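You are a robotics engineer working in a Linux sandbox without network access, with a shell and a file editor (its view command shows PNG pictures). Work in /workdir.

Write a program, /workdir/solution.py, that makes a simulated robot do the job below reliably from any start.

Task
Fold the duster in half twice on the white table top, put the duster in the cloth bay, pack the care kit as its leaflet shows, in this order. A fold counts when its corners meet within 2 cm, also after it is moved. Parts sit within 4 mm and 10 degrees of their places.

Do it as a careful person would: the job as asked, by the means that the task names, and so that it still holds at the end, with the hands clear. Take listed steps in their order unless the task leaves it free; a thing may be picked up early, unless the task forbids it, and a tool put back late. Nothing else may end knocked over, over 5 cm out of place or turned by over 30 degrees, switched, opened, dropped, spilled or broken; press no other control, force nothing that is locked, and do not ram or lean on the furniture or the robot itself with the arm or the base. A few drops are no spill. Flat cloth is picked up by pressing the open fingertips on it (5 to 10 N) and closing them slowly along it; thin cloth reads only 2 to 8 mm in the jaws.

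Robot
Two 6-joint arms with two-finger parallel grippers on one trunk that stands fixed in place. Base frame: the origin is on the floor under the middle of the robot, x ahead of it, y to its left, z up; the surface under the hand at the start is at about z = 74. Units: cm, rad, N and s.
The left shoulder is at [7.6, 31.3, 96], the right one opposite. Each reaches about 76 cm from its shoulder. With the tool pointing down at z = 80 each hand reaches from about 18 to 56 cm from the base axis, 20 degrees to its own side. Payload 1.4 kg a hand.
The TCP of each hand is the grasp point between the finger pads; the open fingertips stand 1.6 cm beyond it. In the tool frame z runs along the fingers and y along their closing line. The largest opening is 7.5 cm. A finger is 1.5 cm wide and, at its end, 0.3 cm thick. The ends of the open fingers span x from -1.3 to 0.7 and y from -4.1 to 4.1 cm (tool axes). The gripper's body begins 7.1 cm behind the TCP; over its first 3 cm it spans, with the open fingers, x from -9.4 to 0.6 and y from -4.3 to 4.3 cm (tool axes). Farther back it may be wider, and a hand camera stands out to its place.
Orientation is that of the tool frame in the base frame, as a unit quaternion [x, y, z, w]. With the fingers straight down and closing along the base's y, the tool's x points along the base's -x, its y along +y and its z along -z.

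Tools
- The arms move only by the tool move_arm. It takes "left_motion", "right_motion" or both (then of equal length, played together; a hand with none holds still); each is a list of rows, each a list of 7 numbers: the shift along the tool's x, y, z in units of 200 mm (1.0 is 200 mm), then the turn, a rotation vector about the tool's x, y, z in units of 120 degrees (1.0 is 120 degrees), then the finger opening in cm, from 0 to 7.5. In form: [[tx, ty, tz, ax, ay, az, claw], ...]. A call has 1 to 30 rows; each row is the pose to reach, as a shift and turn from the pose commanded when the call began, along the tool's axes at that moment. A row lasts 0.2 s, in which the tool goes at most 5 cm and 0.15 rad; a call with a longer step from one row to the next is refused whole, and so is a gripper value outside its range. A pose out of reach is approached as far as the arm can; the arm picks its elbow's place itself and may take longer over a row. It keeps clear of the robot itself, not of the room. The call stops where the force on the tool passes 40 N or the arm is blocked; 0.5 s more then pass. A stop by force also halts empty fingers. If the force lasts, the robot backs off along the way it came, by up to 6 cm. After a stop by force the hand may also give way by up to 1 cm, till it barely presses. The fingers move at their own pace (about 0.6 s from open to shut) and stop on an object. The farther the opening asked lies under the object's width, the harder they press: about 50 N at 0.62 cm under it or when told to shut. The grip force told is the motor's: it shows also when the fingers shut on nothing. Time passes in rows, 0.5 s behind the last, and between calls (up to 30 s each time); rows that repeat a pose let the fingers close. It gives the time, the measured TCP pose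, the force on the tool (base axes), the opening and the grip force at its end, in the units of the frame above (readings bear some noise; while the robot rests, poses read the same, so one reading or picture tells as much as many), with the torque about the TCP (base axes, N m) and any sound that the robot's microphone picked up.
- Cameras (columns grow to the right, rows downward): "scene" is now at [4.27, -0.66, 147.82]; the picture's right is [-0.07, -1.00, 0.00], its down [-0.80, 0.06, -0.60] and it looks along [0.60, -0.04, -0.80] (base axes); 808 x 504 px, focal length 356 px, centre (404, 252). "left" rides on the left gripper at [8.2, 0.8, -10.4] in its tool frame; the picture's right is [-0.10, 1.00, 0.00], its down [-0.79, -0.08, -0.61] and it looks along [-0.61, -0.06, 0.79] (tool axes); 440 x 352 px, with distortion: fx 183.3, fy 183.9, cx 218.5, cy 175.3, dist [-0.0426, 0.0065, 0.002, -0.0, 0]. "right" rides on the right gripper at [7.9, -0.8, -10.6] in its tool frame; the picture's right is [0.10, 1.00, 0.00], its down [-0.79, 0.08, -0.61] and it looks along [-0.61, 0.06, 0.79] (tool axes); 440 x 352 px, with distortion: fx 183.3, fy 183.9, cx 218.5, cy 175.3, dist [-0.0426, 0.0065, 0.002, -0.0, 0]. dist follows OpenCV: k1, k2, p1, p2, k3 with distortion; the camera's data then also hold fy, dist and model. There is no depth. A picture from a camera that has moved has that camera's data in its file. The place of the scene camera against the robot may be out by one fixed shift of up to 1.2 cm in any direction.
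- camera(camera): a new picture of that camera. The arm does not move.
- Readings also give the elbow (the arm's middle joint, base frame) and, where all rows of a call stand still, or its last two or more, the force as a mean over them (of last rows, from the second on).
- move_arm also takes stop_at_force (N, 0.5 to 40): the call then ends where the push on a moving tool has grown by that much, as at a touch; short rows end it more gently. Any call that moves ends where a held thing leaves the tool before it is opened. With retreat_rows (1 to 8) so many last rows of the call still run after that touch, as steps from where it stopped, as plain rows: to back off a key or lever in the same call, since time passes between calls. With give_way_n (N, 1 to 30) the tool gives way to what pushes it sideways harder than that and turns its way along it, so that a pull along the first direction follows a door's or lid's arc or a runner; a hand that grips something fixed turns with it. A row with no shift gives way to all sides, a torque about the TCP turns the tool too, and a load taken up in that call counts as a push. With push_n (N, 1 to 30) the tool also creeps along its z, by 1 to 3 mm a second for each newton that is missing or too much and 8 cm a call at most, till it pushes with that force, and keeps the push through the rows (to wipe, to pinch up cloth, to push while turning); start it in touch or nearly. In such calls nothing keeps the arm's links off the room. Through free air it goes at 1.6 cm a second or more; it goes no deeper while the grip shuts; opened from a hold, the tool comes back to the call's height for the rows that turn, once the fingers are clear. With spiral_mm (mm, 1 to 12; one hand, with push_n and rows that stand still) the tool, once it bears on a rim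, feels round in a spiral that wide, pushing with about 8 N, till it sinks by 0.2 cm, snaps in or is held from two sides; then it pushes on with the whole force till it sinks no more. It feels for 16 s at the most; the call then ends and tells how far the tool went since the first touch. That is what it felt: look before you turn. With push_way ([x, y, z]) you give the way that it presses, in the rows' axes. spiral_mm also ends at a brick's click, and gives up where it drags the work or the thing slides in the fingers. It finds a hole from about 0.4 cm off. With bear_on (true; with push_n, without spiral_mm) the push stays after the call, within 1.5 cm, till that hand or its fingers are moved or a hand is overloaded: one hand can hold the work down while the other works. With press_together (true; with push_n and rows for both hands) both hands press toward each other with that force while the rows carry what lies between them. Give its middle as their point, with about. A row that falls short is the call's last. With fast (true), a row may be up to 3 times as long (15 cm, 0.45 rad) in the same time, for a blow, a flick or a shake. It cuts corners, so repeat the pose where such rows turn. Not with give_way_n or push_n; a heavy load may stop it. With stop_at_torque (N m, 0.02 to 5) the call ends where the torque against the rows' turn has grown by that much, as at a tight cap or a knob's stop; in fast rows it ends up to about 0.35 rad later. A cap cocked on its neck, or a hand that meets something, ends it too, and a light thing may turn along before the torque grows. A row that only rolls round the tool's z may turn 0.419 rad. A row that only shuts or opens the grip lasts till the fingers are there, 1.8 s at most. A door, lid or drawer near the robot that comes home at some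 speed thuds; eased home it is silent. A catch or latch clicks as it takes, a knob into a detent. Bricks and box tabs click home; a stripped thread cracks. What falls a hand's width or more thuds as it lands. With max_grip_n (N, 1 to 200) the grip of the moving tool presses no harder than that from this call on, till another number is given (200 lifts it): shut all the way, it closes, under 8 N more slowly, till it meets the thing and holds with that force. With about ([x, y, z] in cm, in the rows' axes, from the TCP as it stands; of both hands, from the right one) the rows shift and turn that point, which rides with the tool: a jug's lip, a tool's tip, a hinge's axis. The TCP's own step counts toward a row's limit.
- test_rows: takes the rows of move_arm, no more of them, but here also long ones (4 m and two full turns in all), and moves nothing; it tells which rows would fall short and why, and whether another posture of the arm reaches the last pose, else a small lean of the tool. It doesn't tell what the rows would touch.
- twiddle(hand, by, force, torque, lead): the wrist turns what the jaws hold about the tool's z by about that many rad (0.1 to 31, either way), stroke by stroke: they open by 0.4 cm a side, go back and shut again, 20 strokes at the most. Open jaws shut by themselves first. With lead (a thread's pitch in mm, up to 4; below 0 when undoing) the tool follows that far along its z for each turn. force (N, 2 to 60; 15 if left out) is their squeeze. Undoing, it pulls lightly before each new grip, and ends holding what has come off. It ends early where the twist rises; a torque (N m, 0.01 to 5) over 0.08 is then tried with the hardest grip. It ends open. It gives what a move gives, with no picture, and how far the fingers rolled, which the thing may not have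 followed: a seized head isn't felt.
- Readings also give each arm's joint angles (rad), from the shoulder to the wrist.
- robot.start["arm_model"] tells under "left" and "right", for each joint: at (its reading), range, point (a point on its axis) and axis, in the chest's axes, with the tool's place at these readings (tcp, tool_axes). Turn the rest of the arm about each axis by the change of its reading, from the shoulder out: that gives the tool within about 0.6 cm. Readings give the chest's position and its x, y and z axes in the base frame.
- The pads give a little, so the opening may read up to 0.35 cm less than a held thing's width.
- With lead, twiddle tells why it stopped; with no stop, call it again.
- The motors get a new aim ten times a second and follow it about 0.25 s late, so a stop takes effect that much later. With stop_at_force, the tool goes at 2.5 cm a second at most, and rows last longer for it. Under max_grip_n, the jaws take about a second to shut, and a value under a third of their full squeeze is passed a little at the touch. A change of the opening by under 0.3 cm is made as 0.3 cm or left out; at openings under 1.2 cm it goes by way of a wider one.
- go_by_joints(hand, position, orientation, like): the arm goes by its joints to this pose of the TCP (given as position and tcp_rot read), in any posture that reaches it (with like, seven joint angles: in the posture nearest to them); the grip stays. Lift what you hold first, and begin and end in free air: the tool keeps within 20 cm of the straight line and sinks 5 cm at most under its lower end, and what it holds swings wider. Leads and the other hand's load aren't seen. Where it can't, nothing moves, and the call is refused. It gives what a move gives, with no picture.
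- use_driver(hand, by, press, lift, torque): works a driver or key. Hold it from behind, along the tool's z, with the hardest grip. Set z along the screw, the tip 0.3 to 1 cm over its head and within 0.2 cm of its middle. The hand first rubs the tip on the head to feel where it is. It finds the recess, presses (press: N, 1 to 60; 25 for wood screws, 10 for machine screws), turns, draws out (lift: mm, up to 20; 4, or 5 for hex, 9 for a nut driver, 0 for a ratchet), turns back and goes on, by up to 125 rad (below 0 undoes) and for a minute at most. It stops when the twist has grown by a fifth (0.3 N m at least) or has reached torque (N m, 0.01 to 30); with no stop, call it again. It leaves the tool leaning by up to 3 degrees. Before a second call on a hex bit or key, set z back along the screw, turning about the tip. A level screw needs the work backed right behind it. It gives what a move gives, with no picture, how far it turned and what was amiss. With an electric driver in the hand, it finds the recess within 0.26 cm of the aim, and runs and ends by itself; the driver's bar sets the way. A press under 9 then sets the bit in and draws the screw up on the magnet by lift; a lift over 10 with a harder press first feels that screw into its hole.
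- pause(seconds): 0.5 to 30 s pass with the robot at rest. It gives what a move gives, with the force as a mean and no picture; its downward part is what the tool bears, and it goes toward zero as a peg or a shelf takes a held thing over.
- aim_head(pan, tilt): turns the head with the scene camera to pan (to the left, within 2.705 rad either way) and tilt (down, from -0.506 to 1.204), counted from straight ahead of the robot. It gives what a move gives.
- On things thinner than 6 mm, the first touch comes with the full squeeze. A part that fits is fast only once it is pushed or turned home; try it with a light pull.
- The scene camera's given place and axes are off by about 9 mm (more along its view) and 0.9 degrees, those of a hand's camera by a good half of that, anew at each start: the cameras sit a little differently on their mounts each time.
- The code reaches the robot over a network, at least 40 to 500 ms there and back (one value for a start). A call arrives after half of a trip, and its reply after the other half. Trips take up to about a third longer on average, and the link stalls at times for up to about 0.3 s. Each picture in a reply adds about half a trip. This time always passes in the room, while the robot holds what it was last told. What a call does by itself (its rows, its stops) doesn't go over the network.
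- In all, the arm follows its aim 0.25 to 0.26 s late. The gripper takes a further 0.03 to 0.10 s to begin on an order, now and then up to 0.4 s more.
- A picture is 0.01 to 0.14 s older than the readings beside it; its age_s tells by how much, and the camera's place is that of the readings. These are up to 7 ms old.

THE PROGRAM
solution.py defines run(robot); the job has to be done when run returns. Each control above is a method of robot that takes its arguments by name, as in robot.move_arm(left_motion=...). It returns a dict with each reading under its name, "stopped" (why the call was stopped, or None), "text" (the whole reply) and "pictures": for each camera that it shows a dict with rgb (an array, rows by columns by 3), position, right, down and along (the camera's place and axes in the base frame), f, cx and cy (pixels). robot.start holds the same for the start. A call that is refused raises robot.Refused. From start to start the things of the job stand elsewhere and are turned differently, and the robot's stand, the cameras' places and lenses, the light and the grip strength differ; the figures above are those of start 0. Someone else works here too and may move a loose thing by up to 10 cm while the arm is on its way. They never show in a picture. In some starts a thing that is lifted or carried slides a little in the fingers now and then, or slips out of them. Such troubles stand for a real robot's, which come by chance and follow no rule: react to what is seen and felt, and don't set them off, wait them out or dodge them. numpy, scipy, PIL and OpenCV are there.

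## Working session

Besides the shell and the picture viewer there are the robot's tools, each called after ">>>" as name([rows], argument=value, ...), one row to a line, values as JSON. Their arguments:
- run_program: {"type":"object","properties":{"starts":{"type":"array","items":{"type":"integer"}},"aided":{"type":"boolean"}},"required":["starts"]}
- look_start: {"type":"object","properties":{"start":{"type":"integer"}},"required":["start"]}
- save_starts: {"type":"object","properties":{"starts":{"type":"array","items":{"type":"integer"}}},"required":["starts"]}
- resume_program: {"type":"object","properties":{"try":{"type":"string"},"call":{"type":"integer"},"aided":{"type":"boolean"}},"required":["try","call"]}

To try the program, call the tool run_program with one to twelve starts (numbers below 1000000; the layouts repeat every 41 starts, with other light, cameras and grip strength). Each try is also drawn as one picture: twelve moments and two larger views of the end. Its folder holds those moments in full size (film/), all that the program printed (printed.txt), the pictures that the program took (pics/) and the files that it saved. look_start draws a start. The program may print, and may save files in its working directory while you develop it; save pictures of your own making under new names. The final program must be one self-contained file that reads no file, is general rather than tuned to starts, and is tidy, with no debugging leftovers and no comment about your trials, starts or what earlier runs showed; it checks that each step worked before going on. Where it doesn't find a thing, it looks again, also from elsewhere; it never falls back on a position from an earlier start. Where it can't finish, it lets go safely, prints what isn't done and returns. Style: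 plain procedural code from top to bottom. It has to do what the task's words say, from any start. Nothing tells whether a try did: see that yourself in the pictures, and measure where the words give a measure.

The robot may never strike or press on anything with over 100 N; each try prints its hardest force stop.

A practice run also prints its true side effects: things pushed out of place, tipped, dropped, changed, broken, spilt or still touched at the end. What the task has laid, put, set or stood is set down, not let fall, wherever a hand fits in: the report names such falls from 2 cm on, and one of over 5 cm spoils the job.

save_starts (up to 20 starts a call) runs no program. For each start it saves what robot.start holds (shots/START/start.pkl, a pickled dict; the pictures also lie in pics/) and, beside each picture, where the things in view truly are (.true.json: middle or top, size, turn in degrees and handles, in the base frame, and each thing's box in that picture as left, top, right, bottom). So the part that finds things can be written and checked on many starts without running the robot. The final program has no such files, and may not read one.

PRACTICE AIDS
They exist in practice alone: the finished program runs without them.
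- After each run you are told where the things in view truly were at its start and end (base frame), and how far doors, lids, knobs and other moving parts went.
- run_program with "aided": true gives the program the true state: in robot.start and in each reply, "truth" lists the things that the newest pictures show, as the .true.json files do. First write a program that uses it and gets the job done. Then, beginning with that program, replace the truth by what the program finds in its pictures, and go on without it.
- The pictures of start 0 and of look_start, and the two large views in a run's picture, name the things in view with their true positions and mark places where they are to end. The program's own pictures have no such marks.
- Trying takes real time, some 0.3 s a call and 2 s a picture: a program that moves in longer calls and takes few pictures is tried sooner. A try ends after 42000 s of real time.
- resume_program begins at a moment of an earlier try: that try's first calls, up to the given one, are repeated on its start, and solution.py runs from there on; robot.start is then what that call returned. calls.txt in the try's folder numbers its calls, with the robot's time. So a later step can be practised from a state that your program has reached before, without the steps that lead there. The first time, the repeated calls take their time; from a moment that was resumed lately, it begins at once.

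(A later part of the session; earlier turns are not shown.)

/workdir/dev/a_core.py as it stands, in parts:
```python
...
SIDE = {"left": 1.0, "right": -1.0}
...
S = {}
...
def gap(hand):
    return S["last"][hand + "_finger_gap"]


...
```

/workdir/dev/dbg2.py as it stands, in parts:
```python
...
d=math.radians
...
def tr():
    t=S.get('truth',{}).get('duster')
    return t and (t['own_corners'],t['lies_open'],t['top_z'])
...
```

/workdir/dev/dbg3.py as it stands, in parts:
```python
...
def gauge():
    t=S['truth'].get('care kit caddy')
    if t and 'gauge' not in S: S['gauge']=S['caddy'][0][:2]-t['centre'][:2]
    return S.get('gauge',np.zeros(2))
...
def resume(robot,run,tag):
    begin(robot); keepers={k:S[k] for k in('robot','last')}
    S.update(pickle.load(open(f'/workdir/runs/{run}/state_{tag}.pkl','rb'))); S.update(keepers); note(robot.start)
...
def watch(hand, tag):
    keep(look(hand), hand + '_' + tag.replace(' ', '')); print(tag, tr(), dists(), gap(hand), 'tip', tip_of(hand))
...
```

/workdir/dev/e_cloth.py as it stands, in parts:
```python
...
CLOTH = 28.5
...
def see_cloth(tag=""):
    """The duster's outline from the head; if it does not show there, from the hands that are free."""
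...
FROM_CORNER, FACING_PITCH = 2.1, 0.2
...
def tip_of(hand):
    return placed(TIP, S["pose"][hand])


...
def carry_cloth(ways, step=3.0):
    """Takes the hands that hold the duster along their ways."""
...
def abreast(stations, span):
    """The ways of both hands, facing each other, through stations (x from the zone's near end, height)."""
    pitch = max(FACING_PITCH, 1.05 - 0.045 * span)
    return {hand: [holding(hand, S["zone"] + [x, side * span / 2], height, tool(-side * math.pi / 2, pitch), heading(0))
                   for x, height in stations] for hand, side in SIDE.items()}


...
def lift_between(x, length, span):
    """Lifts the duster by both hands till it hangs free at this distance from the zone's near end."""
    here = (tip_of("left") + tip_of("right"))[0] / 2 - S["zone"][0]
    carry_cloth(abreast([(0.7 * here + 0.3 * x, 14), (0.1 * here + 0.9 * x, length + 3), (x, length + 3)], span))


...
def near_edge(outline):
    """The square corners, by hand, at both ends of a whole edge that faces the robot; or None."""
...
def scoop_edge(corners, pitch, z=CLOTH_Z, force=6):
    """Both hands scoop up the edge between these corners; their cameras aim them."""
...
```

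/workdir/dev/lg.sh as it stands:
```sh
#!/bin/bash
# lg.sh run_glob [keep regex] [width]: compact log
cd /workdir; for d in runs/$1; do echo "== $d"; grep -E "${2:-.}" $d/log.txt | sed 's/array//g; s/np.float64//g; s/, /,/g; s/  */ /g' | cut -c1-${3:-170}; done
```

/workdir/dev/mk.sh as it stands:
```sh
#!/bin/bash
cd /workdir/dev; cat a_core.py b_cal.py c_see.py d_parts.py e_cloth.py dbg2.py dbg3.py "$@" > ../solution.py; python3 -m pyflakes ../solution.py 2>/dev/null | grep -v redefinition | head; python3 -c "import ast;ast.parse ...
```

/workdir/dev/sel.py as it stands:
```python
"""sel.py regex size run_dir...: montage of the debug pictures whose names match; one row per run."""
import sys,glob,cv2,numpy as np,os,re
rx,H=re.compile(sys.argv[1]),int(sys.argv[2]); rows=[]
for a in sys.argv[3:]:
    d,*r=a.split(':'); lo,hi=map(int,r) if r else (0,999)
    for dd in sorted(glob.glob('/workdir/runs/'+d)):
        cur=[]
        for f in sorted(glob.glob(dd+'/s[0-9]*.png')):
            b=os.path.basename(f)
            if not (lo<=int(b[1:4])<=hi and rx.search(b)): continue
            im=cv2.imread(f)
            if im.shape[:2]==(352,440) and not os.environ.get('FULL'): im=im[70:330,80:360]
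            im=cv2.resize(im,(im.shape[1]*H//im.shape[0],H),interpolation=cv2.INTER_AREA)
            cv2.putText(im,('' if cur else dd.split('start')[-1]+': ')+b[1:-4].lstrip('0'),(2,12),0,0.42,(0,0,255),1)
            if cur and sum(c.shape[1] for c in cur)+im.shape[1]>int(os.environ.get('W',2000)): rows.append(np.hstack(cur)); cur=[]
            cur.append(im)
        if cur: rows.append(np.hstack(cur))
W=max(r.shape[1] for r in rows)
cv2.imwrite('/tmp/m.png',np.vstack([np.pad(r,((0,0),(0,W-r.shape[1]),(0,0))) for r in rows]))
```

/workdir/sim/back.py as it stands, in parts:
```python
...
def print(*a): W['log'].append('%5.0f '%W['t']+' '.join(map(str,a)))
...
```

View /tmp/m.png

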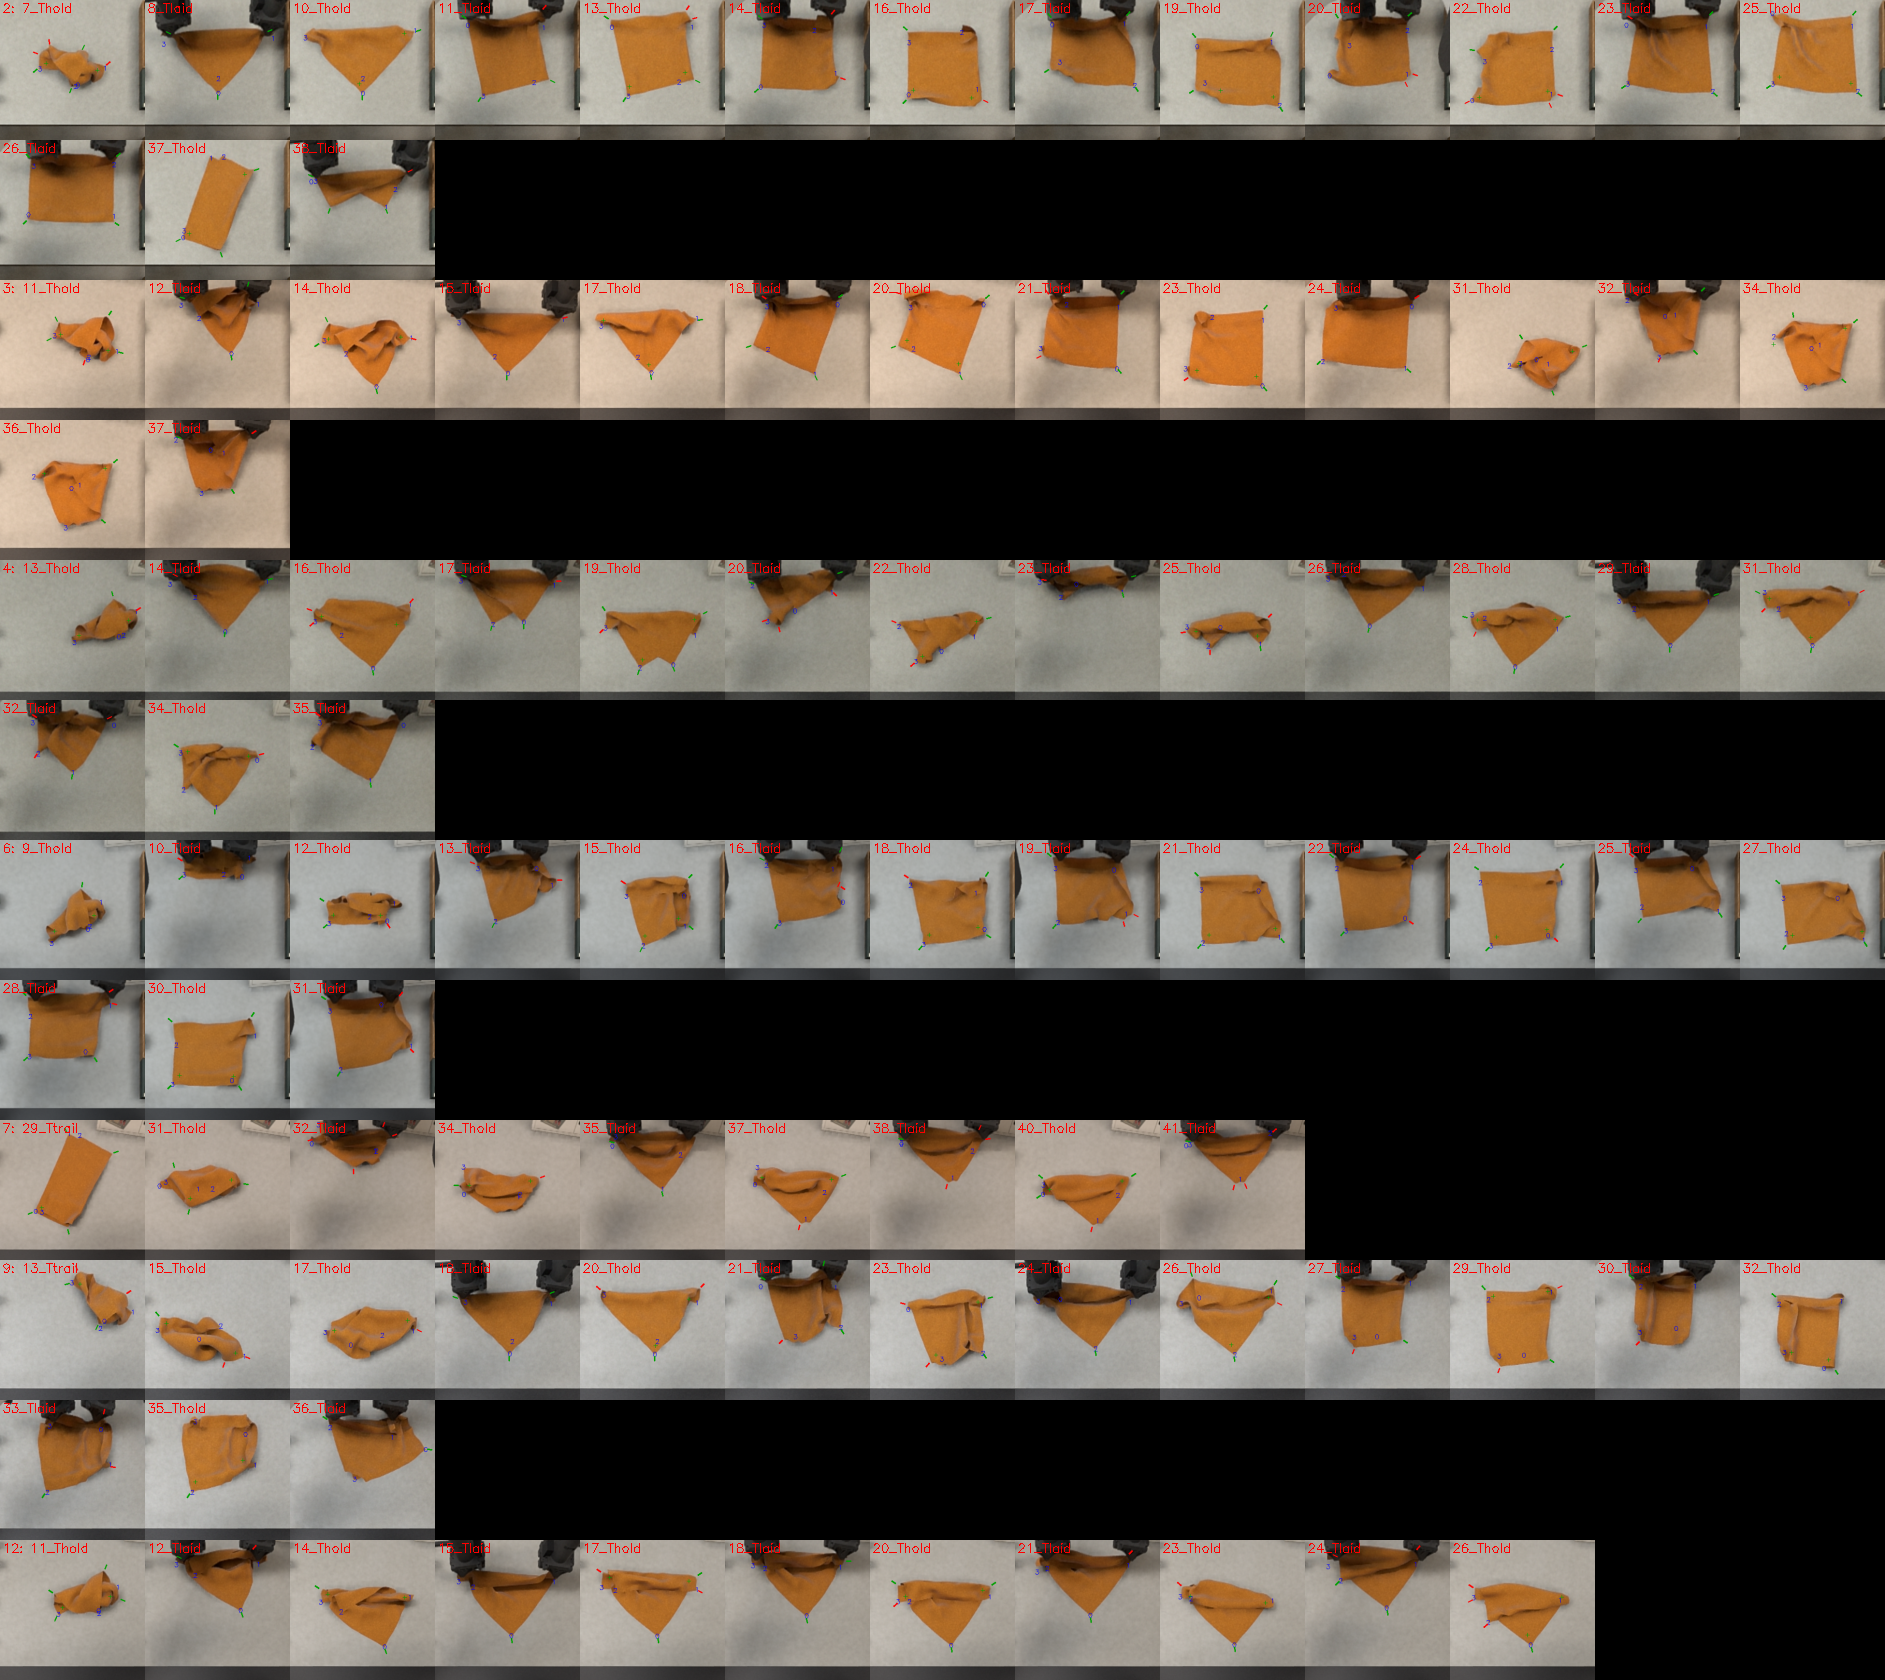

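```bash
cd /workdir; grep -hE "top [0-9]+ loop" runs/073*/log.txt | python3 -c "
import sys,re,ast
for l in sys.stdin:
    a=int(re.search(r'area (\d+)',l).group(1))
    if a>690: print(a, l[l.rindex('['):].strip(), re.search(r'\]\], ([\d.]+), ([\d.]+)',l).groups())
"; sed -n '/EDGE 3/,/is_strip/p' runs/073_start0/log.txt | grep -E "bear|pinch|corner" | head -20 | cut -c1-150; ls sim; sed -n 1,80p sim/cl.py
```

```text
821 [28.1, 29.3, 29.1, 28.5, 40.9, 40.3] ('0.97', '75.3')
728 [21.5, 28.8, 22.6, 28.9, 36.2, 36.3] ('0.87', '76.8')
691 [29.5, 19.2, 29.0, 18.8, 35.8, 33.9] ('0.82', '75.5')
713 [23.3, 28.4, 22.0, 29.0, 37.0, 36.1] ('0.85', '75.6')
 432.2 corner left 0.82 [28.35 12.64] [-0.1  0.2] 0.00 (2, array([-0. , -0.1]))
 432.2 corner right 0.73 [ 30.15 -16.37] [-0.2 -0.3] 0.06 (1, array([0.2, 0.3]))
 438.0    bear left -1.00 6.9 [-0.34  0.23]
 438.0    bear right 0.87 4.8 [-0.29  0.12]
 439.4    bear left -0.01 5.5 [-0.31  0.21]
 439.4    bear right -0.06 7.4 [-0.28  0.05]
 454.5    pinch left [42.55 11.49] down [-0.31  0.21  0.11] got [-0.12  0.33  0.1 ] gap 0.2 (2, array([-13.5,   0.8]))
 454.5    pinch right [ 44.07 -13.99] down [-0.28  0.05 -0.04] got [-0.01  0.25 -0.05] gap 0.2 (1, array([-13.1,  -2.4]))
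MUJOCO_LOG.TXT
back.py
cl.py
f2s.py
heaps.pkl
pol.py
pol2.py
speed.py
x1.py
x2.py
x3.py
x4.py
"""Own small cloth model (pinned vertices instead of fingers), cm outside."""
import mujoco, numpy as np, cv2, math, time
from scipy.spatial.transform import Rotation as Ro
mujoco.set_mju_user_warning(lambda s: None)
N=17; L=28.5; H=L/(N-1)
IJ=np.array([(i,j) for i in range(N) for j in range(N)]); MAT=IJ*H-L/2
def tris(i0=0,i1=N-1,j0=0,j1=N-1):
    T=[]
    for i in range(i0,i1):
        for j in range(j0,j1):
            a,b,c,e=i*N+j,(i+1)*N+j,(i+1)*N+j+1,i*N+j+1
            T+=[(a,b,c),(a,c,e)] if not ALT or (i+j)%2==0 else [(a,b,e),(b,c,e)]
    return np.array(T)
ALT=False
CORN=[0,(N-1)*N,N*N-1,N-1]
def build(young=3e4,dt=0.004,mu=0.6,mut=0.4,damp=1.5,imp=0.95,r=0.001):
    m0=0.02/N/N
    bodies=''.join(f'<body name="v{k}" pos="{x/100} {y/100} 0"><joint type="slide" axis="1 0 0"/><joint type="slide" axis="0 1 0"/><joint type="slide" axis="0 0 1"/><inertial pos="0 0 0" mass="{m0}" diaginertia="1e-9 1e-9 1e-9"/></body>' for k,(x,y) in enumerate(MAT))
    def flex(name,T,inner):
        ids,loc=np.unique(T,return_inverse=True)
        return f'<flex name="{name}" dim="2" radius="{r}" body="{" ".join("v%d"%i for i in ids)}" vertex="{"0 0 0 "*len(ids)}" element="{" ".join(map(str,loc.ravel()))}">{inner}</flex>'
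    fl=flex('c',tris(),f'<contact contype="0" conaffinity="0" selfcollide="none" internal="false"/><elasticity young="{young}" poisson="0" thickness="0.001" elastic2d="bend"/>')
    for k,(a,b) in enumerate([(0,0),(0,8),(8,0),(8,8)]):
        fl+=flex(f'p{k}',tris(a,a+8,b,b+8),f'<contact selfcollide="auto" internal="false" condim="3" friction="{mu}" solref="0.01 1" solimp="0.9 0.95 0.001"/>')
    eq=''.join(f'<connect body1="v{k}" anchor="0 0 0" active="false" solref="0.008 1" solimp="0.99 0.99 0.001"/>' for k in range(N*N))
    x=f'''<mujoco><option timestep="{dt}" integrator="Euler" solver="CG" iterations="30" tolerance="1e-7" jacobian="sparse"/><size memory="300M"/>
<worldbody><geom type="plane" size="2 2 .1" friction="{mut}" priority="1" solref="0.01 1"/>{bodies}</worldbody><deformable>{fl}</deformable>
<equality>{eq}<flex flex="c" solref="{2*dt} 1" solimp="{imp} {imp} 0.001"/></equality></mujoco>'''
    m=mujoco.MjModel.from_xml_string(x); m.dof_damping[:]=damp*m0
    return m
def tool(yaw=0,pitch=0,roll=0): return Ro.from_euler('ZYX',[yaw,-pitch,roll]).as_matrix()   # x heading, y closing, z up
class Sim:
    def __init__(s,**kw): s.m=build(**kw); s.d=mujoco.MjData(s.m); s.h={}; s.set(np.c_[MAT,np.full(N*N,.1)])
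    def set(s,X):
        mujoco.mj_resetData(s.m,s.d); s.d.qpos[:]=((X-np.c_[MAT,np.zeros(N*N)])/100).ravel(); s.h={}
    @property
    def X(s): return s.d.qpos.reshape(-1,3)*100+np.c_[MAT,np.zeros(N*N)]
    def apply(s):
        s.d.eq_active[:N*N]=0
        for g in s.h.values():
            s.d.eq_active[g['ids']]=1; s.m.eq_data[g['ids'],3:6]=(g['p']+g['loc']@tool(*g['a']).T)/100
    def wait(s,t):
        s.apply(); mujoco.mj_step(s.m,s.d,max(1,int(round(t/s.m.opt.timestep))))
        if not np.abs(s.d.qvel).max()<30: raise RuntimeError('blown')
    def grip(s,hand,spot,yaw,w=5.4,all_layers=False):
        X=s.X; p=np.array([*spot,0.]); Q=(X-p)@tool(yaw)
        near=(np.abs(Q[:,0])<1.05)&(np.abs(Q[:,1])<w/2+.5)
        if not near.any(): return False
        if not all_layers:
            k=np.nonzero(near)[0]; seed=k[np.argmax(Q[k,2]-0.25*np.abs(Q[k,1]))]
            near&=np.linalg.norm(MAT-MAT[seed],axis=1)<w/2+1.6
        ids=np.nonzero(near)[0]; q=Q[ids]; mid=(q[:,1].max()+q[:,1].min())/2; mid=q[np.argmin(np.abs(q[:,1]-mid)),1]
        u=q[:,1]-mid; half=np.abs(u).max()
        g=s.h[hand]=dict(ids=ids,p=p,a=np.array([yaw,0.,0.]),loc=q)
        for th in np.linspace(0,1.45,40):
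            f=th/1.45; g['loc']=np.c_[q[:,0],mid*(1-f)+u*np.cos(th),q[:,2]*(1-f)+.15*f+(half-np.abs(u))*np.sin(th)]; s.wait(.016)
        return True
    def move(s,ways,v=15.,hook=None):
        """ways: hand -> list of (x,y,z,yaw[,pitch[,roll]])"""
        for goals in zip(*ways.values()):
            G={h:np.r_[g,np.zeros(6-len(g))] for h,g in zip(ways,goals)}; A={h:np.r_[s.h[h]['p'],s.h[h]['a']] for h in ways}
            T=max(max(np.linalg.norm((G[h]-A[h])[:3])/v,np.abs(G[h]-A[h])[3:].max()/(v/12)) for h in ways); n=max(1,int(T/.008))
            for k in range(1,n+1):
                for h in ways: c=A[h]+(G[h]-A[h])*k/n; s.h[h]['p'],s.h[h]['a']=c[:3],c[3:]
                s.wait(.008)
            if hook: hook()
    def drop(s,*hands):
        for h in hands or list(s.h): s.h.pop(h)
        s.wait(.6)
T=tris()
def mask(X,k=4):
    lo=X[:,:2].min(0)-2; P=((X[:,:2]-lo)*k*16).astype(np.int32); im=np.zeros((int(np.ptp(X[:,1])*k)+4*k,int(np.ptp(X[:,0])*k)+4*k),np.uint8)
    for t in P[T]: cv2.fillConvexPoly(im,t,1,8,4)
    return im,lo
def opened(X): return mask(X)[0].sum()/16/(L+.25)**2
def draw(X,view='top',k=3.5,size=170,tag='',marks=()):
    A={'top':[[0,-1,0],[-1,0,0],[0,0,1]],'front':[[0,-1,0],[0,0,-1],[-1,0,0]],'side':[[1,0,0],[0,0,-1],[0,-1,0]]}[view]
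    Q=X@np.array(A,float).T; c=(Q.max(0)+Q.min(0))/2; Q=Q-c; im=np.full((size,size,3),225,np.uint8); P=Q[:,:2]*k+size/2
    n=np.cross(Q[T[:,1]]-Q[T[:,0]],Q[T[:,2]]-Q[T[:,0]]); n/=np.linalg.norm(n,axis=1,keepdims=True)
    for t in np.argsort(Q[T][:,:,2].mean(1)):
```

```bash
cd /workdir; cat dev/p8.py | head -30; awk '{t=$2; printf "%s:%s:%.1f ", $1, substr($4,1,4), t-p; p=t}' runs/073_start0/calls.txt | tr ' ' '\n' | sed -n '128,200p' | tr '\n' ' '; echo; for s in 0 1 2 3 4 5 6 7 8 9 10 12; do awk -v s=$s '{t=$2; d[$4]+=t-p; n[$4]++; p=t} END{printf "%s: ",s; for(k in d) printf "%s %d/%.0f  ",k,n[k],d[k]; print ""}' runs/073_start$s/calls.txt; done; ls runs/073_start12 | head -50 | tr '\n' ' '
```

```text
import os; os.chdir('/workdir/dev')
for f in('a_core','b_cal','c_see','d_parts'): exec(open(f+'.py').read())
import pickle,glob,json,sys
np.set_printoptions(suppress=True,precision=2,linewidth=200)
TN={'pot':'touch up pot','tin':'green beeswax tin','bottle':'worktop oil bottle','cork':'cork block',**{c:c+' filler stick' for c in ("black", "brown", "yellow", "white")}}
accepted=lambda *a:True
def load(run,tag='survey'):
    S.update(pickle.load(open(f'/workdir/runs/{run}/state_{tag}.pkl','rb')))
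def pic(run,n,g=7.5):
    f=glob.glob(f'/workdir/runs/{run}/pics/{n:03d}_*.png')[0]; name=f[:-4].split('_')[-1]
    j=json.load(open(f[:-3]+'json')); j['rgb']=cv2.imread(f)[:,:,::-1].copy()
    return studied(calibrated(dict(camera_of(j),name=name,gap=g)))
128:move:4.6 129:came:0.3 130:move:1.9 131:move:1.6 132:move:1.2 133:move:2.4 134:came:0.2 135:move:1.3 136:came:0.3 137:test:0.6 138:came:0.2 139:test:0.5 140:test:0.3 141:test:0.2 142:test:0.3 143:test:0.3 144:move:6.3 145:came:0.3 146:move:1.6 147:move:1.2 148:move:2.2 149:move:1.4 150:move:9.4 151:move:1.9 152:test:0.3 153:test:0.3 154:test:0.3 155:test:0.2 156:move:6.8 157:came:0.3 158:move:1.5 159:move:1.2 160:move:2.2 161:move:1.4 162:move:1.4 163:move:1.4 164:move:1.4 165:move:1.4 166:move:4.2 167:move:1.4 168:move:3.6 169:move:1.2 170:move:1.2 171:move:1.0 172:move:1.0 173:move:1.1 174:move:4.7 175:came:0.3 176:move:4.1 177:move:3.2 178:move:2.6 179:move:1.4 180:move:1.4 181:move:6.0 182:came:0.3 183:test:0.5 184:test:0.3 185:test:0.3 186:test:0.3 187:test:0.3 188:test:0.3 189:test:0.3 190:test:0.3 191:test:0.3 192:test:0.3 193:test:0.3 194:test:0.3 195:came:0.3 196:test:0.4 197:test:0.3 198:test:0.3 199:test:0.2 200:test:0.3 
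0: camera 91/37  move_arm 262/696  aim_head 1/1  pause 9/12  test_rows 140/45  
1: camera 92/39  move_arm 274/703  aim_head 1/1  pause 10/14  test_rows 134/47  
2: camera 79/12  move_arm 304/696  aim_head 1/1  pause 8/8  test_rows 113/10  
3: camera 82/20  move_arm 300/736  aim_head 1/1  pause 8/9  test_rows 168/30  
4: camera 84/28  move_arm 308/812  aim_head 1/1  pause 8/10  test_rows 162/45  
5: camera 82/29  move_arm 270/689  aim_head 1/1  pause 9/11  test_rows 126/33  
6: camera 78/27  move_arm 295/740  aim_head 1/1  pause 8/10  test_rows 179/50  
7: camera 94/18  move_arm 341/822  aim_head 1/1  pause 8/9  test_rows 294/35  
8: camera 99/14  move_arm 315/769  aim_head 1/1  pause 8/8  test_rows 132/11  
9: camera 86/27  move_arm 320/817  aim_head 1/1  pause 8/10  test_rows 155/39  
10: camera 99/64  move_arm 302/866  aim_head 1/2  pause 8/13  test_rows 291/174  
12: camera 71/45  move_arm 262/740  aim_head 1/2  pause 8/12  test_rows 143/78  
calls.txt film film.png log.txt pics printed.txt s001_Tstart.png s002_white_look.png s003_white_look.png s004_pot_look.png s005_pot_look.png s006_tin_look.png s007_tin_look.png s008_cork_look.png s009_cork_look.png s010_Tloop.png s011_Thold.png s012_Tlaid.png s013_Tloop.png s014_Thold.png s015_Tlaid.png s016_Tloop.png s017_Thold.png s018_Tlaid.png s019_Tloop.png s020_Thold.png s021_Tlaid.png s022_Tloop.png s023_Thold.png s024_Tlaid.png s025_Tloop.png s026_Thold.png solution.py 
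```

```bash
cd /workdir; grep -hE "RELEASE" runs/05[01]*/log.txt | sed -E 's/array//g; s/, /,/g; s/  */ /g; s/^ *[0-9.]+ //' | sort | cut -c1-140; for d in runs/050*; do echo -n "$d: "; grep -E "MARK" $d/log.txt | awk '{printf "%s@%s ",$3,$1}'; echo; done; W=2000 python3 dev/sel.py '(left_low|left_open|left_free|Tloop)' 150 050_start11:18:99 050_start2:18:99
```

```text
RELEASE 0 corner-tip [([-2.3, 2.9, 1.4]),([-2.5,-2.5, 0.3])] [29.7,22.4,28.2,23.3,36.9,36.8] (0.87,75.9)
RELEASE 0 corner-tip [([0.4,1.8,1.4]),([ 1. ,-0.9, 0.2])] [23.7,26.5,20.4,27.5,36.1,33.5] (0.86,75.7)
RELEASE 1 corner-tip [([-1.4, 2.3, 0.2]),([ 4.3,-2.8, 1.9])] [28.6,25.7,29.4,22.2,37.1,38.0] (0.86,75.9)
RELEASE 2 corner-tip [([-2. , 3.1, 0.2]),([-0.1,-2. , 0.6])] [22.3,29.0,17.2,28.4,35.8,33.5] (0.81,75.9)
RELEASE 2 corner-tip [([2.6,2.9,0.9]),([-2. ,-2.2, 0.2])] [29.3,22.8,29.4,22.8,37.2,37.1] (0.88,75.7)
RELEASE 2 corner-tip [([2.9,2.8,1.4]),([ 3.3,-2.1, 1.5])] [28.2,28.6,28.6,29.4,40.7,40.5] (0.99,75.7)
RELEASE 3 corner-tip [([-2.1, 1. , 3.8]),([-1.3,-2.9, 0.1])] [20.1,29.2,21.4,27.8,35.6,34.7] (0.82,77.8)
RELEASE 4 corner-tip [([1. ,1.9,1. ]),([ 1.3,-2.4, 1. ])] [23.3,28.3,23.3,29.4,37.2,37.0] (0.86,75.7)
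RELEASE 4 corner-tip [([1.4,2.7,1. ]),([ 2.7,-1.9, 0.2])] [23.6,28.1,22.8,28.6,37.2,36.1] (0.87,75.6)
RELEASE 5 corner-tip [([-1.6, 2.3, 2.8]),([-1.4,-1.6, 0.3])] [22.1,27.3,22.6,28.2,37.1,34.0] (0.89,76.8)
RELEASE 5 corner-tip [([-2.6, 2.5, 0.8]),([-1.8,-3.1, 0.3])] [27.7,15.9,29.0,19.8,34.9,31.9] (0.77,76.7)
RELEASE 5 corner-tip [([2.6,1.4,1.7]),([ 3.2,-1.7, 1.6])] [24.7,28.5,23.5,27.0,36.9,36.6] (0.91,75.7)
RELEASE 5 corner-tip [([4.3,2.1,0.4]),([ 2.9,-2.4, 1.3])] [25.1,25.3,27.3,28.0,39.9,34.6] (0.95,75.5)
runs/050_start0: 
runs/050_start11: edge22@394.6 
runs/050_start12: 
runs/050_start14: 
runs/050_start2: edge10@207.0 edge38@365.5 edge39@389.6 edge40@414.0 edge41@437.8 edge42@462.3 edge43@486.0 edge44@514.5 
runs/050_start20: edge14@376.7 edge24@461.5 edge25@492.7 
runs/050_start3: 
runs/050_start4: 
runs/050_start5: edge12@317.0 
runs/050_start6: edge22@451.4 
runs/050_start8: 
runs/050_start9: edge20@457.8 
```

View /tmp/m.png

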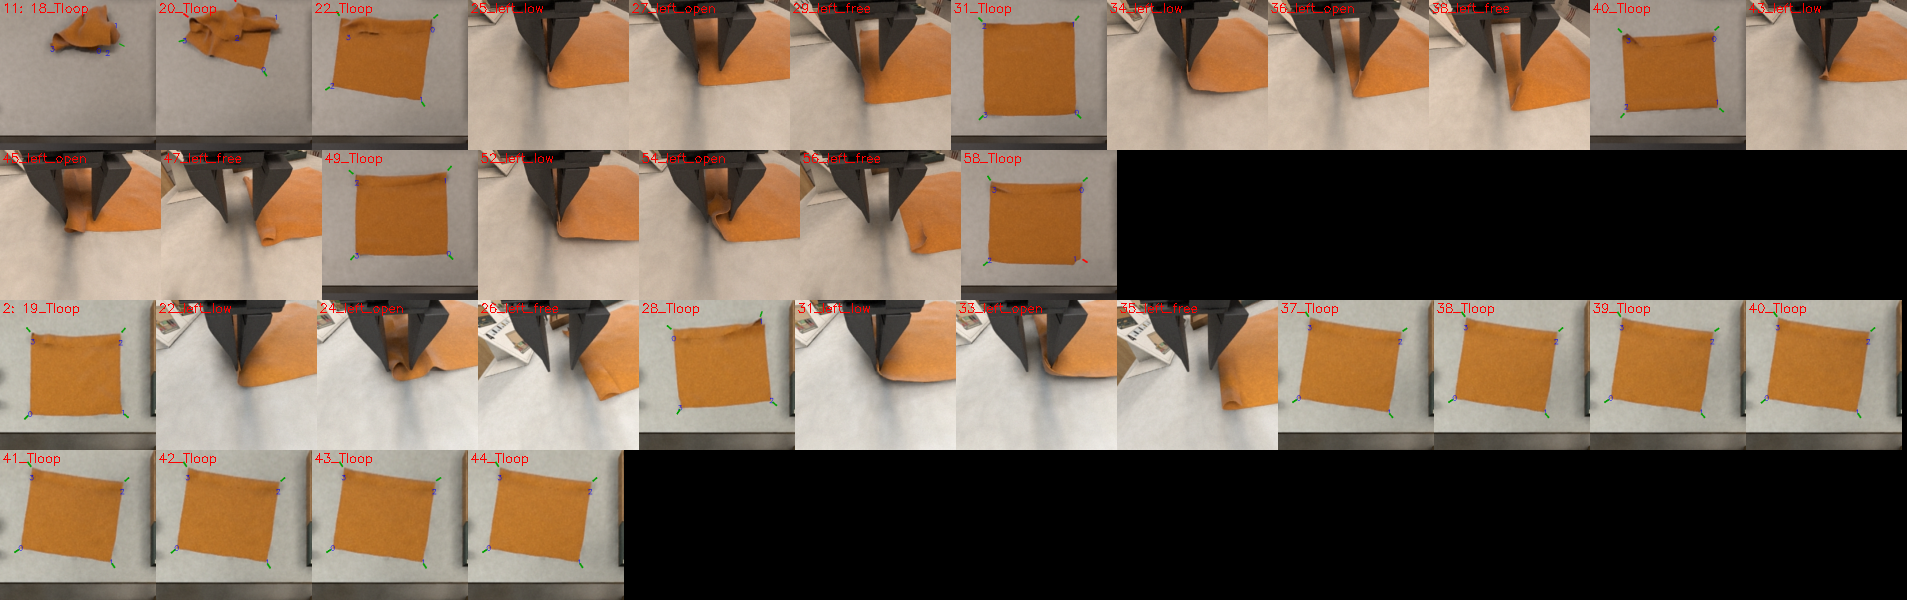

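```bash
cd /workdir
cat > dev/l1.py <<'E'

def measure(tag):
    outline = see_cloth(tag)
    C = np.array(tr()[0]); C[:, :2] += gauge()
    out = []
    for hand, side in SIDE.items():
        tip = tip_of(hand)
        k = np.argmin(outline[:, 0] - 0.8 * side * outline[:, 1])
        j = np.argmin(C[:, 0] - 0.8 * side * C[:, 1])
        out.append('L %.1f tuck (%.1f %.1f %.1f)' % (tip[0] - outline[k, 0], C[j, 0] - outline[k, 0], side * (outline[k, 1] - C[j, 1]), C[j, 2] - 74))
    mid = outline[np.abs(outline[:, 1] - S['zone'][1]) < 3][:, 0].min()
    print('LAY', tag, out, 'mid %.1f' % ((tip_of('left') + tip_of('right'))[0] / 2 - mid), 'tipz %.1f' % (tip_of('left')[2] - 74))


def run(robot):
    resume(robot, '050_start11', 'edge22')
    print(S['zone'], S['table'])
    outline = see_cloth('loop')
    scoop_edge(near_edge(outline), FACING_PITCH)
    print('gaps', gap('left'), gap('right'))
    span, L, x0 = CLOTH - 2 * FROM_CORNER, 25.5, -6
    lift_between(x0, L, span)
    watch('left', 'hang'); watch('right', 'hang')
    L = (tip_of('left') + tip_of('right'))[2] / 2 - np.sort(np.array(tr()[0])[:, 2])[:2].mean()
    sag = np.mean([S['aim'][h][0][2] - S['pose'][h][0][2] for h in SIDE])
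    print('L', L, 'sag', sag)
    L += sag
    for slope, step in [(0.9, 3), (0.2, 3), (0.2, 1.2), (0.4, 3), (2, 3), (0.2, 4.5), (0.9, 1.2), (0.12, 3), (0.4, 1.2), (0.9, 4.5), (0.2, 3), (0.9, 3)]:
        carry_cloth(abreast([(x0, L + 2.5), (x0, L + 1), (x0, L + 1), (x0, L + 1), (x0, L + 1)], span))
        watch('left', 'hang')
        carry_cloth(abreast([(x0 + 2 / slope, L - 1), (x0 + 32, 2.5)], span), step)
        measure('%.2f_%.1f' % (slope, step))
        carry_cloth(abreast([(x0 + 20, 16), (x0 + 4, L + 3)], span))
E
dev/mk.sh l1.py; sed -n '258,263p' runs/050_start11/calls.txt
```

```text
258 386.4 s move_arm
259 392.8 s move_arm
260 393.1 s camera
261 394.6 s pause
262 394.8 s test_rows
263 395.1 s test_rows
```

>>> resume_program(try="050_start11", call=261, aided=true)

```text
start 11: the program ran to its end; ended at 568 s after 91 calls; force stops 0; side effects: ck cloth is still touched; picture: runs/074_start11/film.png
truly, at the start (base frame, cm): duster middle [52.4, -10.5, 76.5], its own corners [[47.9, -13.5, 74.1], [56.0, -19.0, 74.1], [47.2, -16.3, 78.2], [48.5, 1.3, 74.1]], 22% lying open; white table top top [56.0, -12.0, 74.0], turned -90.0 degrees; cloth bay top [49.5, -44.5, 74.4], turned -90.0 degrees; worktop oil bottle middle [30.3, 18.4, 79.6], turned 161.0 degrees; green beeswax tin middle [56.3, 16.6, 76.3], turned 119.0 degrees; touch up pot middle [37.6, 0.8, 76.9], turned 123.0 degrees; cork block middle [27.1, 9.8, 77.7], turned 121.0 degrees; brown filler stick middle [44.5, 14.9, 77.0], turned -80.0 degrees; white filler stick middle [51.9, 28.7, 77.0], turned 129.0 degrees; black filler stick middle [38.8, 24.9, 77.0], turned -58.0 degrees; yellow filler stick middle [68.0, 16.4, 77.0], turned -164.0 degrees;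 care kit caddy middle [43.1, -44.5, 75.7], turned -90.0 degrees; folded shorts middle [41.0, 68.8, 76.4], turned -89.0 degrees; folded shorts middle [40.4, 67.9, 74.8], turned -91.0 degrees
truly, at the end (base frame, cm): duster middle [23.4, -6.6, 90.8], its own corners [[22.7, -21.4, 76.5], [24.3, -20.7, 102.4], [24.1, 7.7, 102.8], [21.3, 8.0, 77.0]], 14% lying open; white table top top [56.0, -12.0, 74.0], turned -90.0 degrees; cloth bay top [49.5, -44.5, 74.4], turned -90.0 degrees; worktop oil bottle middle [33.9, 32.2, 79.6], turned -168.0 degrees; green beeswax tin middle [55.3, 38.3, 76.3], turned 143.0 degrees; touch up pot middle [30.0, 22.2, 76.9], turned 148.0 degrees; cork block middle [43.9, 38.2, 77.7], turned -167.0 degrees; brown filler stick middle [29.9, 40.3, 77.0], turned -65.0 degrees; white filler stick middle [51.9, 28.7, 77.0], turned 129.0 degrees; black filler stick middle [38.8, 24.9, 77.0], turned -58.0 degrees; yellow filler stick middle [68.0, 16.4, 77.0], turned -164.0 degrees; care kit caddy middle [43.1, -44.5, 75.7], turned -90.0 degrees
```

```bash
cd /workdir; dev/lg.sh 074_start11 'LAY|PLAY|gaps| L |hang' 150 | awk '!/hang/ || ++n<5'; W=2000 python3 dev/sel.py '(_T[0-9]|hang)' 150 074_start11:0:17
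```

```text
== runs/074_start11
 427.9 gaps 0.18 0.18
 431.1 hang ([[20.1,-21.2,76.8],[20.4,-20.8,102.3],[20.3,7.7,102.5],[20.3,7.8,76.8]],0.11,104.2) [25.5,28.5,25.7,29.0,38.7,38.3] 0.18 tip [ 19.08 5.2 
 431.1 hang ([[21.1,-21.2,76.8],[20.4,-20.8,102.3],[20.3,7.7,102.5],[21.1,7.9,76.8]],0.12,104.2) [25.5,28.5,25.7,29.1,38.7,38.4] 0.18 tip [ 19.16 -19.
 431.1 L 25.89936483082424 sag -0.19856596791797188
 433.7 hang ([[20.3,-21.3,75.1],[20.4,-20.8,100.6],[20.1,7.8,100.8],[20.0,7.8,75.0]],0.11,102.5) [25.5,28.6,25.8,29.1,38.8,38.4] 0.18 tip [ 18.94 5.36
 437.7 LAY 0.90_3.0 ['L 25.0 tuck (-0.5 -0.2 1.0)','L 25.0 tuck (-0.1 -0.6 0.1)'] mid 25.6 tipz 3.2
 443.9 hang ([[18.9,-21.4,74.8],[20.3,-20.8,100.6],[20.2,7.8,100.7],[18.7,7.9,74.7]],0.11,102.4) [25.8,28.6,26.0,29.3,39.1,38.7] 0.18 tip [ 18.99 5.36
 448.2 LAY 0.20_3.0 ['L 24.8 tuck (-0.7 0.0 0.9)','L 25.1 tuck (-0.1 -0.6 0.1)'] mid 25.6 tipz 3.3
 463.5 LAY 0.20_1.2 ['L 24.9 tuck (-0.5 -0.1 0.9)','L 25.1 tuck (-0.2 -0.5 0.1)'] mid 25.6 tipz 3.2
 473.6 LAY 0.40_3.0 ['L 25.0 tuck (-0.5 -0.0 0.9)','L 25.0 tuck (-0.2 -0.4 0.1)'] mid 25.6 tipz 3.3
 483.8 LAY 2.00_3.0 ['L 24.8 tuck (-0.6 0.1 1.0)','L 25.2 tuck (-0.1 -0.6 0.1)'] mid 25.6 tipz 3.2
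 493.2 LAY 0.20_4.5 ['L 24.8 tuck (-0.5 -0.1 0.8)','L 25.0 tuck (-0.2 -0.4 0.1)'] mid 25.6 tipz 3.0
 508.1 LAY 0.90_1.2 ['L 24.9 tuck (-0.5 -0.1 0.9)','L 25.1 tuck (-0.2 -0.4 0.1)'] mid 25.6 tipz 3.4
 518.5 LAY 0.12_3.0 ['L 20.3 tuck (-0.7 -0.1 0.8)','L 21.1 tuck (-0.1 -0.7 0.1)'] mid 21.3 tipz 3.2
 533.6 LAY 0.40_1.2 ['L 24.7 tuck (-0.6 0.0 0.9)','L 25.1 tuck (-0.2 -0.4 0.1)'] mid 25.6 tipz 3.3
 543.1 LAY 0.90_4.5 ['L 24.9 tuck (-0.5 -0.1 0.8)','L 25.0 tuck (-0.1 -0.5 0.1)'] mid 25.5 tipz 3.3
 553.3 LAY 0.20_3.0 ['L 24.7 tuck (-0.5 -0.1 0.9)','L 25.0 tuck (-0.2 -0.3 0.1)'] mid 25.5 tipz 3.4
 563.4 LAY 0.90_3.0 ['L 24.8 tuck (-0.5 -0.1 0.9)','L 24.9 tuck (-0.2 -0.4 0.1)'] mid 25.5 tipz 3.5
```

View /tmp/m.png

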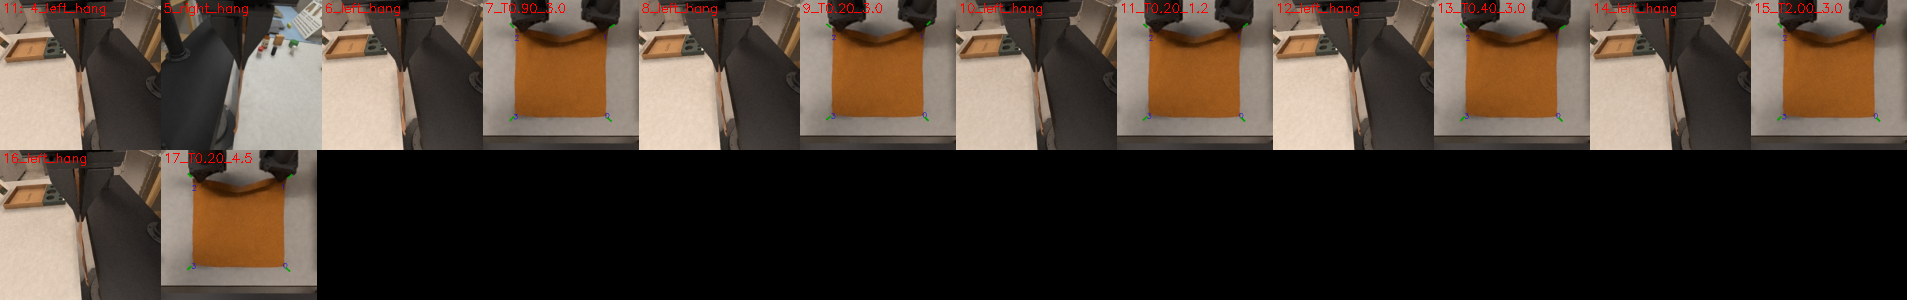

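```bash
cd /workdir; sed -i 's/25.5, -6$/25.5, -1/; s/(x0 + 32, 2.5)/(x0 + 31, 2.5)/; s/(0.12, 3), /(1.3, 3), /' dev/l1.py; dev/mk.sh l1.py
```

```text
(no output)
```

>>> resume_program(try="050_start11", call=261, aided=true)

```text
start 11: the program ran to its end; ended at 564 s after 91 calls; force stops 0; side effects: ck cloth is still touched; picture: runs/075_start11/film.png
truly, at the start (base frame, cm): duster middle [52.4, -10.5, 76.5], its own corners [[47.9, -13.5, 74.1], [56.0, -19.0, 74.1], [47.2, -16.3, 78.2], [48.5, 1.3, 74.1]], 22% lying open; white table top top [56.0, -12.0, 74.0], turned -90.0 degrees; cloth bay top [49.5, -44.5, 74.4], turned -90.0 degrees; worktop oil bottle middle [30.3, 18.4, 79.6], turned 161.0 degrees; green beeswax tin middle [56.3, 16.6, 76.3], turned 119.0 degrees; touch up pot middle [37.6, 0.8, 76.9], turned 123.0 degrees; cork block middle [27.1, 9.8, 77.7], turned 121.0 degrees; brown filler stick middle [44.5, 14.9, 77.0], turned -80.0 degrees; white filler stick middle [51.9, 28.7, 77.0], turned 129.0 degrees; black filler stick middle [38.8, 24.9, 77.0], turned -58.0 degrees; yellow filler stick middle [68.0, 16.4, 77.0], turned -164.0 degrees; care kit caddy middle [43.1, -44.5, 75.7], turned -90.0 degrees; folded shorts middle [41.0, 68.8, 76.4], turned -89.0 degrees; folded shorts middle [40.4, 67.9, 74.8], turned -91.0 degrees
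truly, at the end (base frame, cm): duster middle [28.8, -6.9, 90.7], its own corners [[29.3, -21.6, 76.7], [29.6, -20.7, 102.5], [29.4, 7.3, 102.7], [26.6, 7.8, 77.3]], 15% lying open; white table top top [56.0, -12.0, 74.0], turned -90.0 degrees; cloth bay top [49.5, -44.5, 74.4], turned -90.0 degrees; worktop oil bottle middle [33.9, 32.2, 79.6], turned -168.0 degrees; green beeswax tin middle [55.3, 38.3, 76.3], turned 143.0 degrees; touch up pot middle [30.0, 22.2, 76.9], turned 148.0 degrees; cork block middle [43.9, 38.2, 77.7], turned -167.0 degrees; brown filler stick middle [29.9, 40.3, 77.0], turned -65.0 degrees; white filler stick middle [51.9, 28.7, 77.0], turned 129.0 degrees; black filler stick middle [38.8, 24.9, 77.0], turned -58.0 degrees; yellow filler stick middle [68.0, 16.4, 77.0], turned -164.0 degrees; care kit caddy middle [43.1, -44.5, 75.7], turned -90.0 degrees
```

```bash
cd /workdir; dev/lg.sh 075_start11 'LAY|PLAY|gaps| L |hang' 110 | awk '!/hang/ || ++n<9'
```

```text
== runs/075_start11
 428.0 gaps 0.18 0.18
 431.1 hang ([[26.3,-21.3,77.0],[25.6,-20.6,102.5],[25.4,7.4,102.6],[25.1,7.9,77.0]],0.1,104.3) [25.5,28.0,25.
 431.1 hang ([[26.7,-21.3,77.0],[25.6,-20.6,102.5],[25.4,7.4,102.6],[25.2,7.8,77.0]],0.11,104.3) [25.5,28.0,25
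 431.1 L 25.69882319554614 sag -0.19729321759193397
 433.7 hang ([[26.1,-21.2,75.1],[25.4,-20.6,100.6],[25.3,7.5,100.7],[25.0,7.9,75.0]],0.1,102.4) [25.5,28.1,25.
 437.7 LAY 0.90_3.0 ['L 24.9 tuck (-0.8 -0.1 1.1)','L 24.1 tuck (-0.2 -0.4 0.1)'] mid 25.3 tipz 3.4
 443.6 hang ([[23.8,-21.3,74.7],[25.5,-20.8,100.4],[25.3,7.5,100.6],[23.4,8.0,75.0]],0.11,102.3) [25.8,28.3,25
 447.8 LAY 0.20_3.0 ['L 23.8 tuck (-0.6 -0.2 0.9)','L 24.5 tuck (-0.3 -0.4 0.1)'] mid 25.2 tipz 3.3
 453.7 hang ([[23.8,-21.6,74.8],[25.5,-20.7,100.6],[25.4,7.5,100.6],[23.7,7.8,75.0]],0.12,102.3) [25.9,28.2,25
 462.6 LAY 0.20_1.2 ['L 24.3 tuck (-0.7 -0.1 0.9)','L 24.6 tuck (-0.0 -0.6 0.1)'] mid 25.2 tipz 3.3
 468.6 hang ([[23.9,-21.5,74.8],[25.4,-20.7,100.6],[25.3,7.5,100.7],[23.4,7.8,75.1]],0.11,102.4) [25.9,28.2,25
 472.6 LAY 0.40_3.0 ['L 24.8 tuck (-0.9 0.1 1.1)','L 24.3 tuck (-0.0 -0.5 0.1)'] mid 25.4 tipz 3.4
 478.5 hang ([[23.6,-21.6,74.8],[25.5,-20.8,100.5],[25.3,7.4,100.7],[23.5,7.8,75.1]],0.12,102.4) [25.8,28.2,25
 482.5 LAY 2.00_3.0 ['L 24.9 tuck (-0.6 -0.0 0.8)','L 24.3 tuck (-0.2 -0.5 0.1)'] mid 25.4 tipz 3.2
 488.4 hang ([[24.6,-21.5,74.6],[25.5,-20.7,100.5],[25.3,7.4,100.7],[23.5,7.9,75.2]],0.12,102.4) [25.9,28.1,25
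 491.6 LAY 0.20_4.5 ['L 24.4 tuck (-0.7 -0.1 0.9)','L 24.1 tuck (-0.1 -0.4 0.1)'] mid 25.1 tipz 3.2
 506.3 LAY 0.90_1.2 ['L 25.0 tuck (-0.7 -0.0 0.9)','L 24.4 tuck (-0.1 -0.5 0.1)'] mid 25.5 tipz 3.3
 516.1 LAY 1.30_3.0 ['L 25.0 tuck (-0.6 -0.0 0.9)','L 24.2 tuck (-0.1 -0.5 0.1)'] mid 25.5 tipz 3.4
 531.0 LAY 0.40_1.2 ['L 25.0 tuck (-0.7 -0.1 1.0)','L 24.3 tuck (-0.2 -0.4 0.1)'] mid 25.6 tipz 3.4
 540.1 LAY 0.90_4.5 ['L 25.1 tuck (-0.6 -0.2 0.8)','L 24.1 tuck (-0.2 -0.4 0.1)'] mid 25.4 tipz 3.2
 550.2 LAY 0.20_3.0 ['L 24.6 tuck (-0.6 -0.2 0.8)','L 24.4 tuck (-0.1 -0.6 0.1)'] mid 25.2 tipz 3.3
 560.2 LAY 0.90_3.0 ['L 24.9 tuck (-0.7 -0.1 0.9)','L 24.1 tuck (-0.2 -0.4 0.1)'] mid 25.3 tipz 3.6
```

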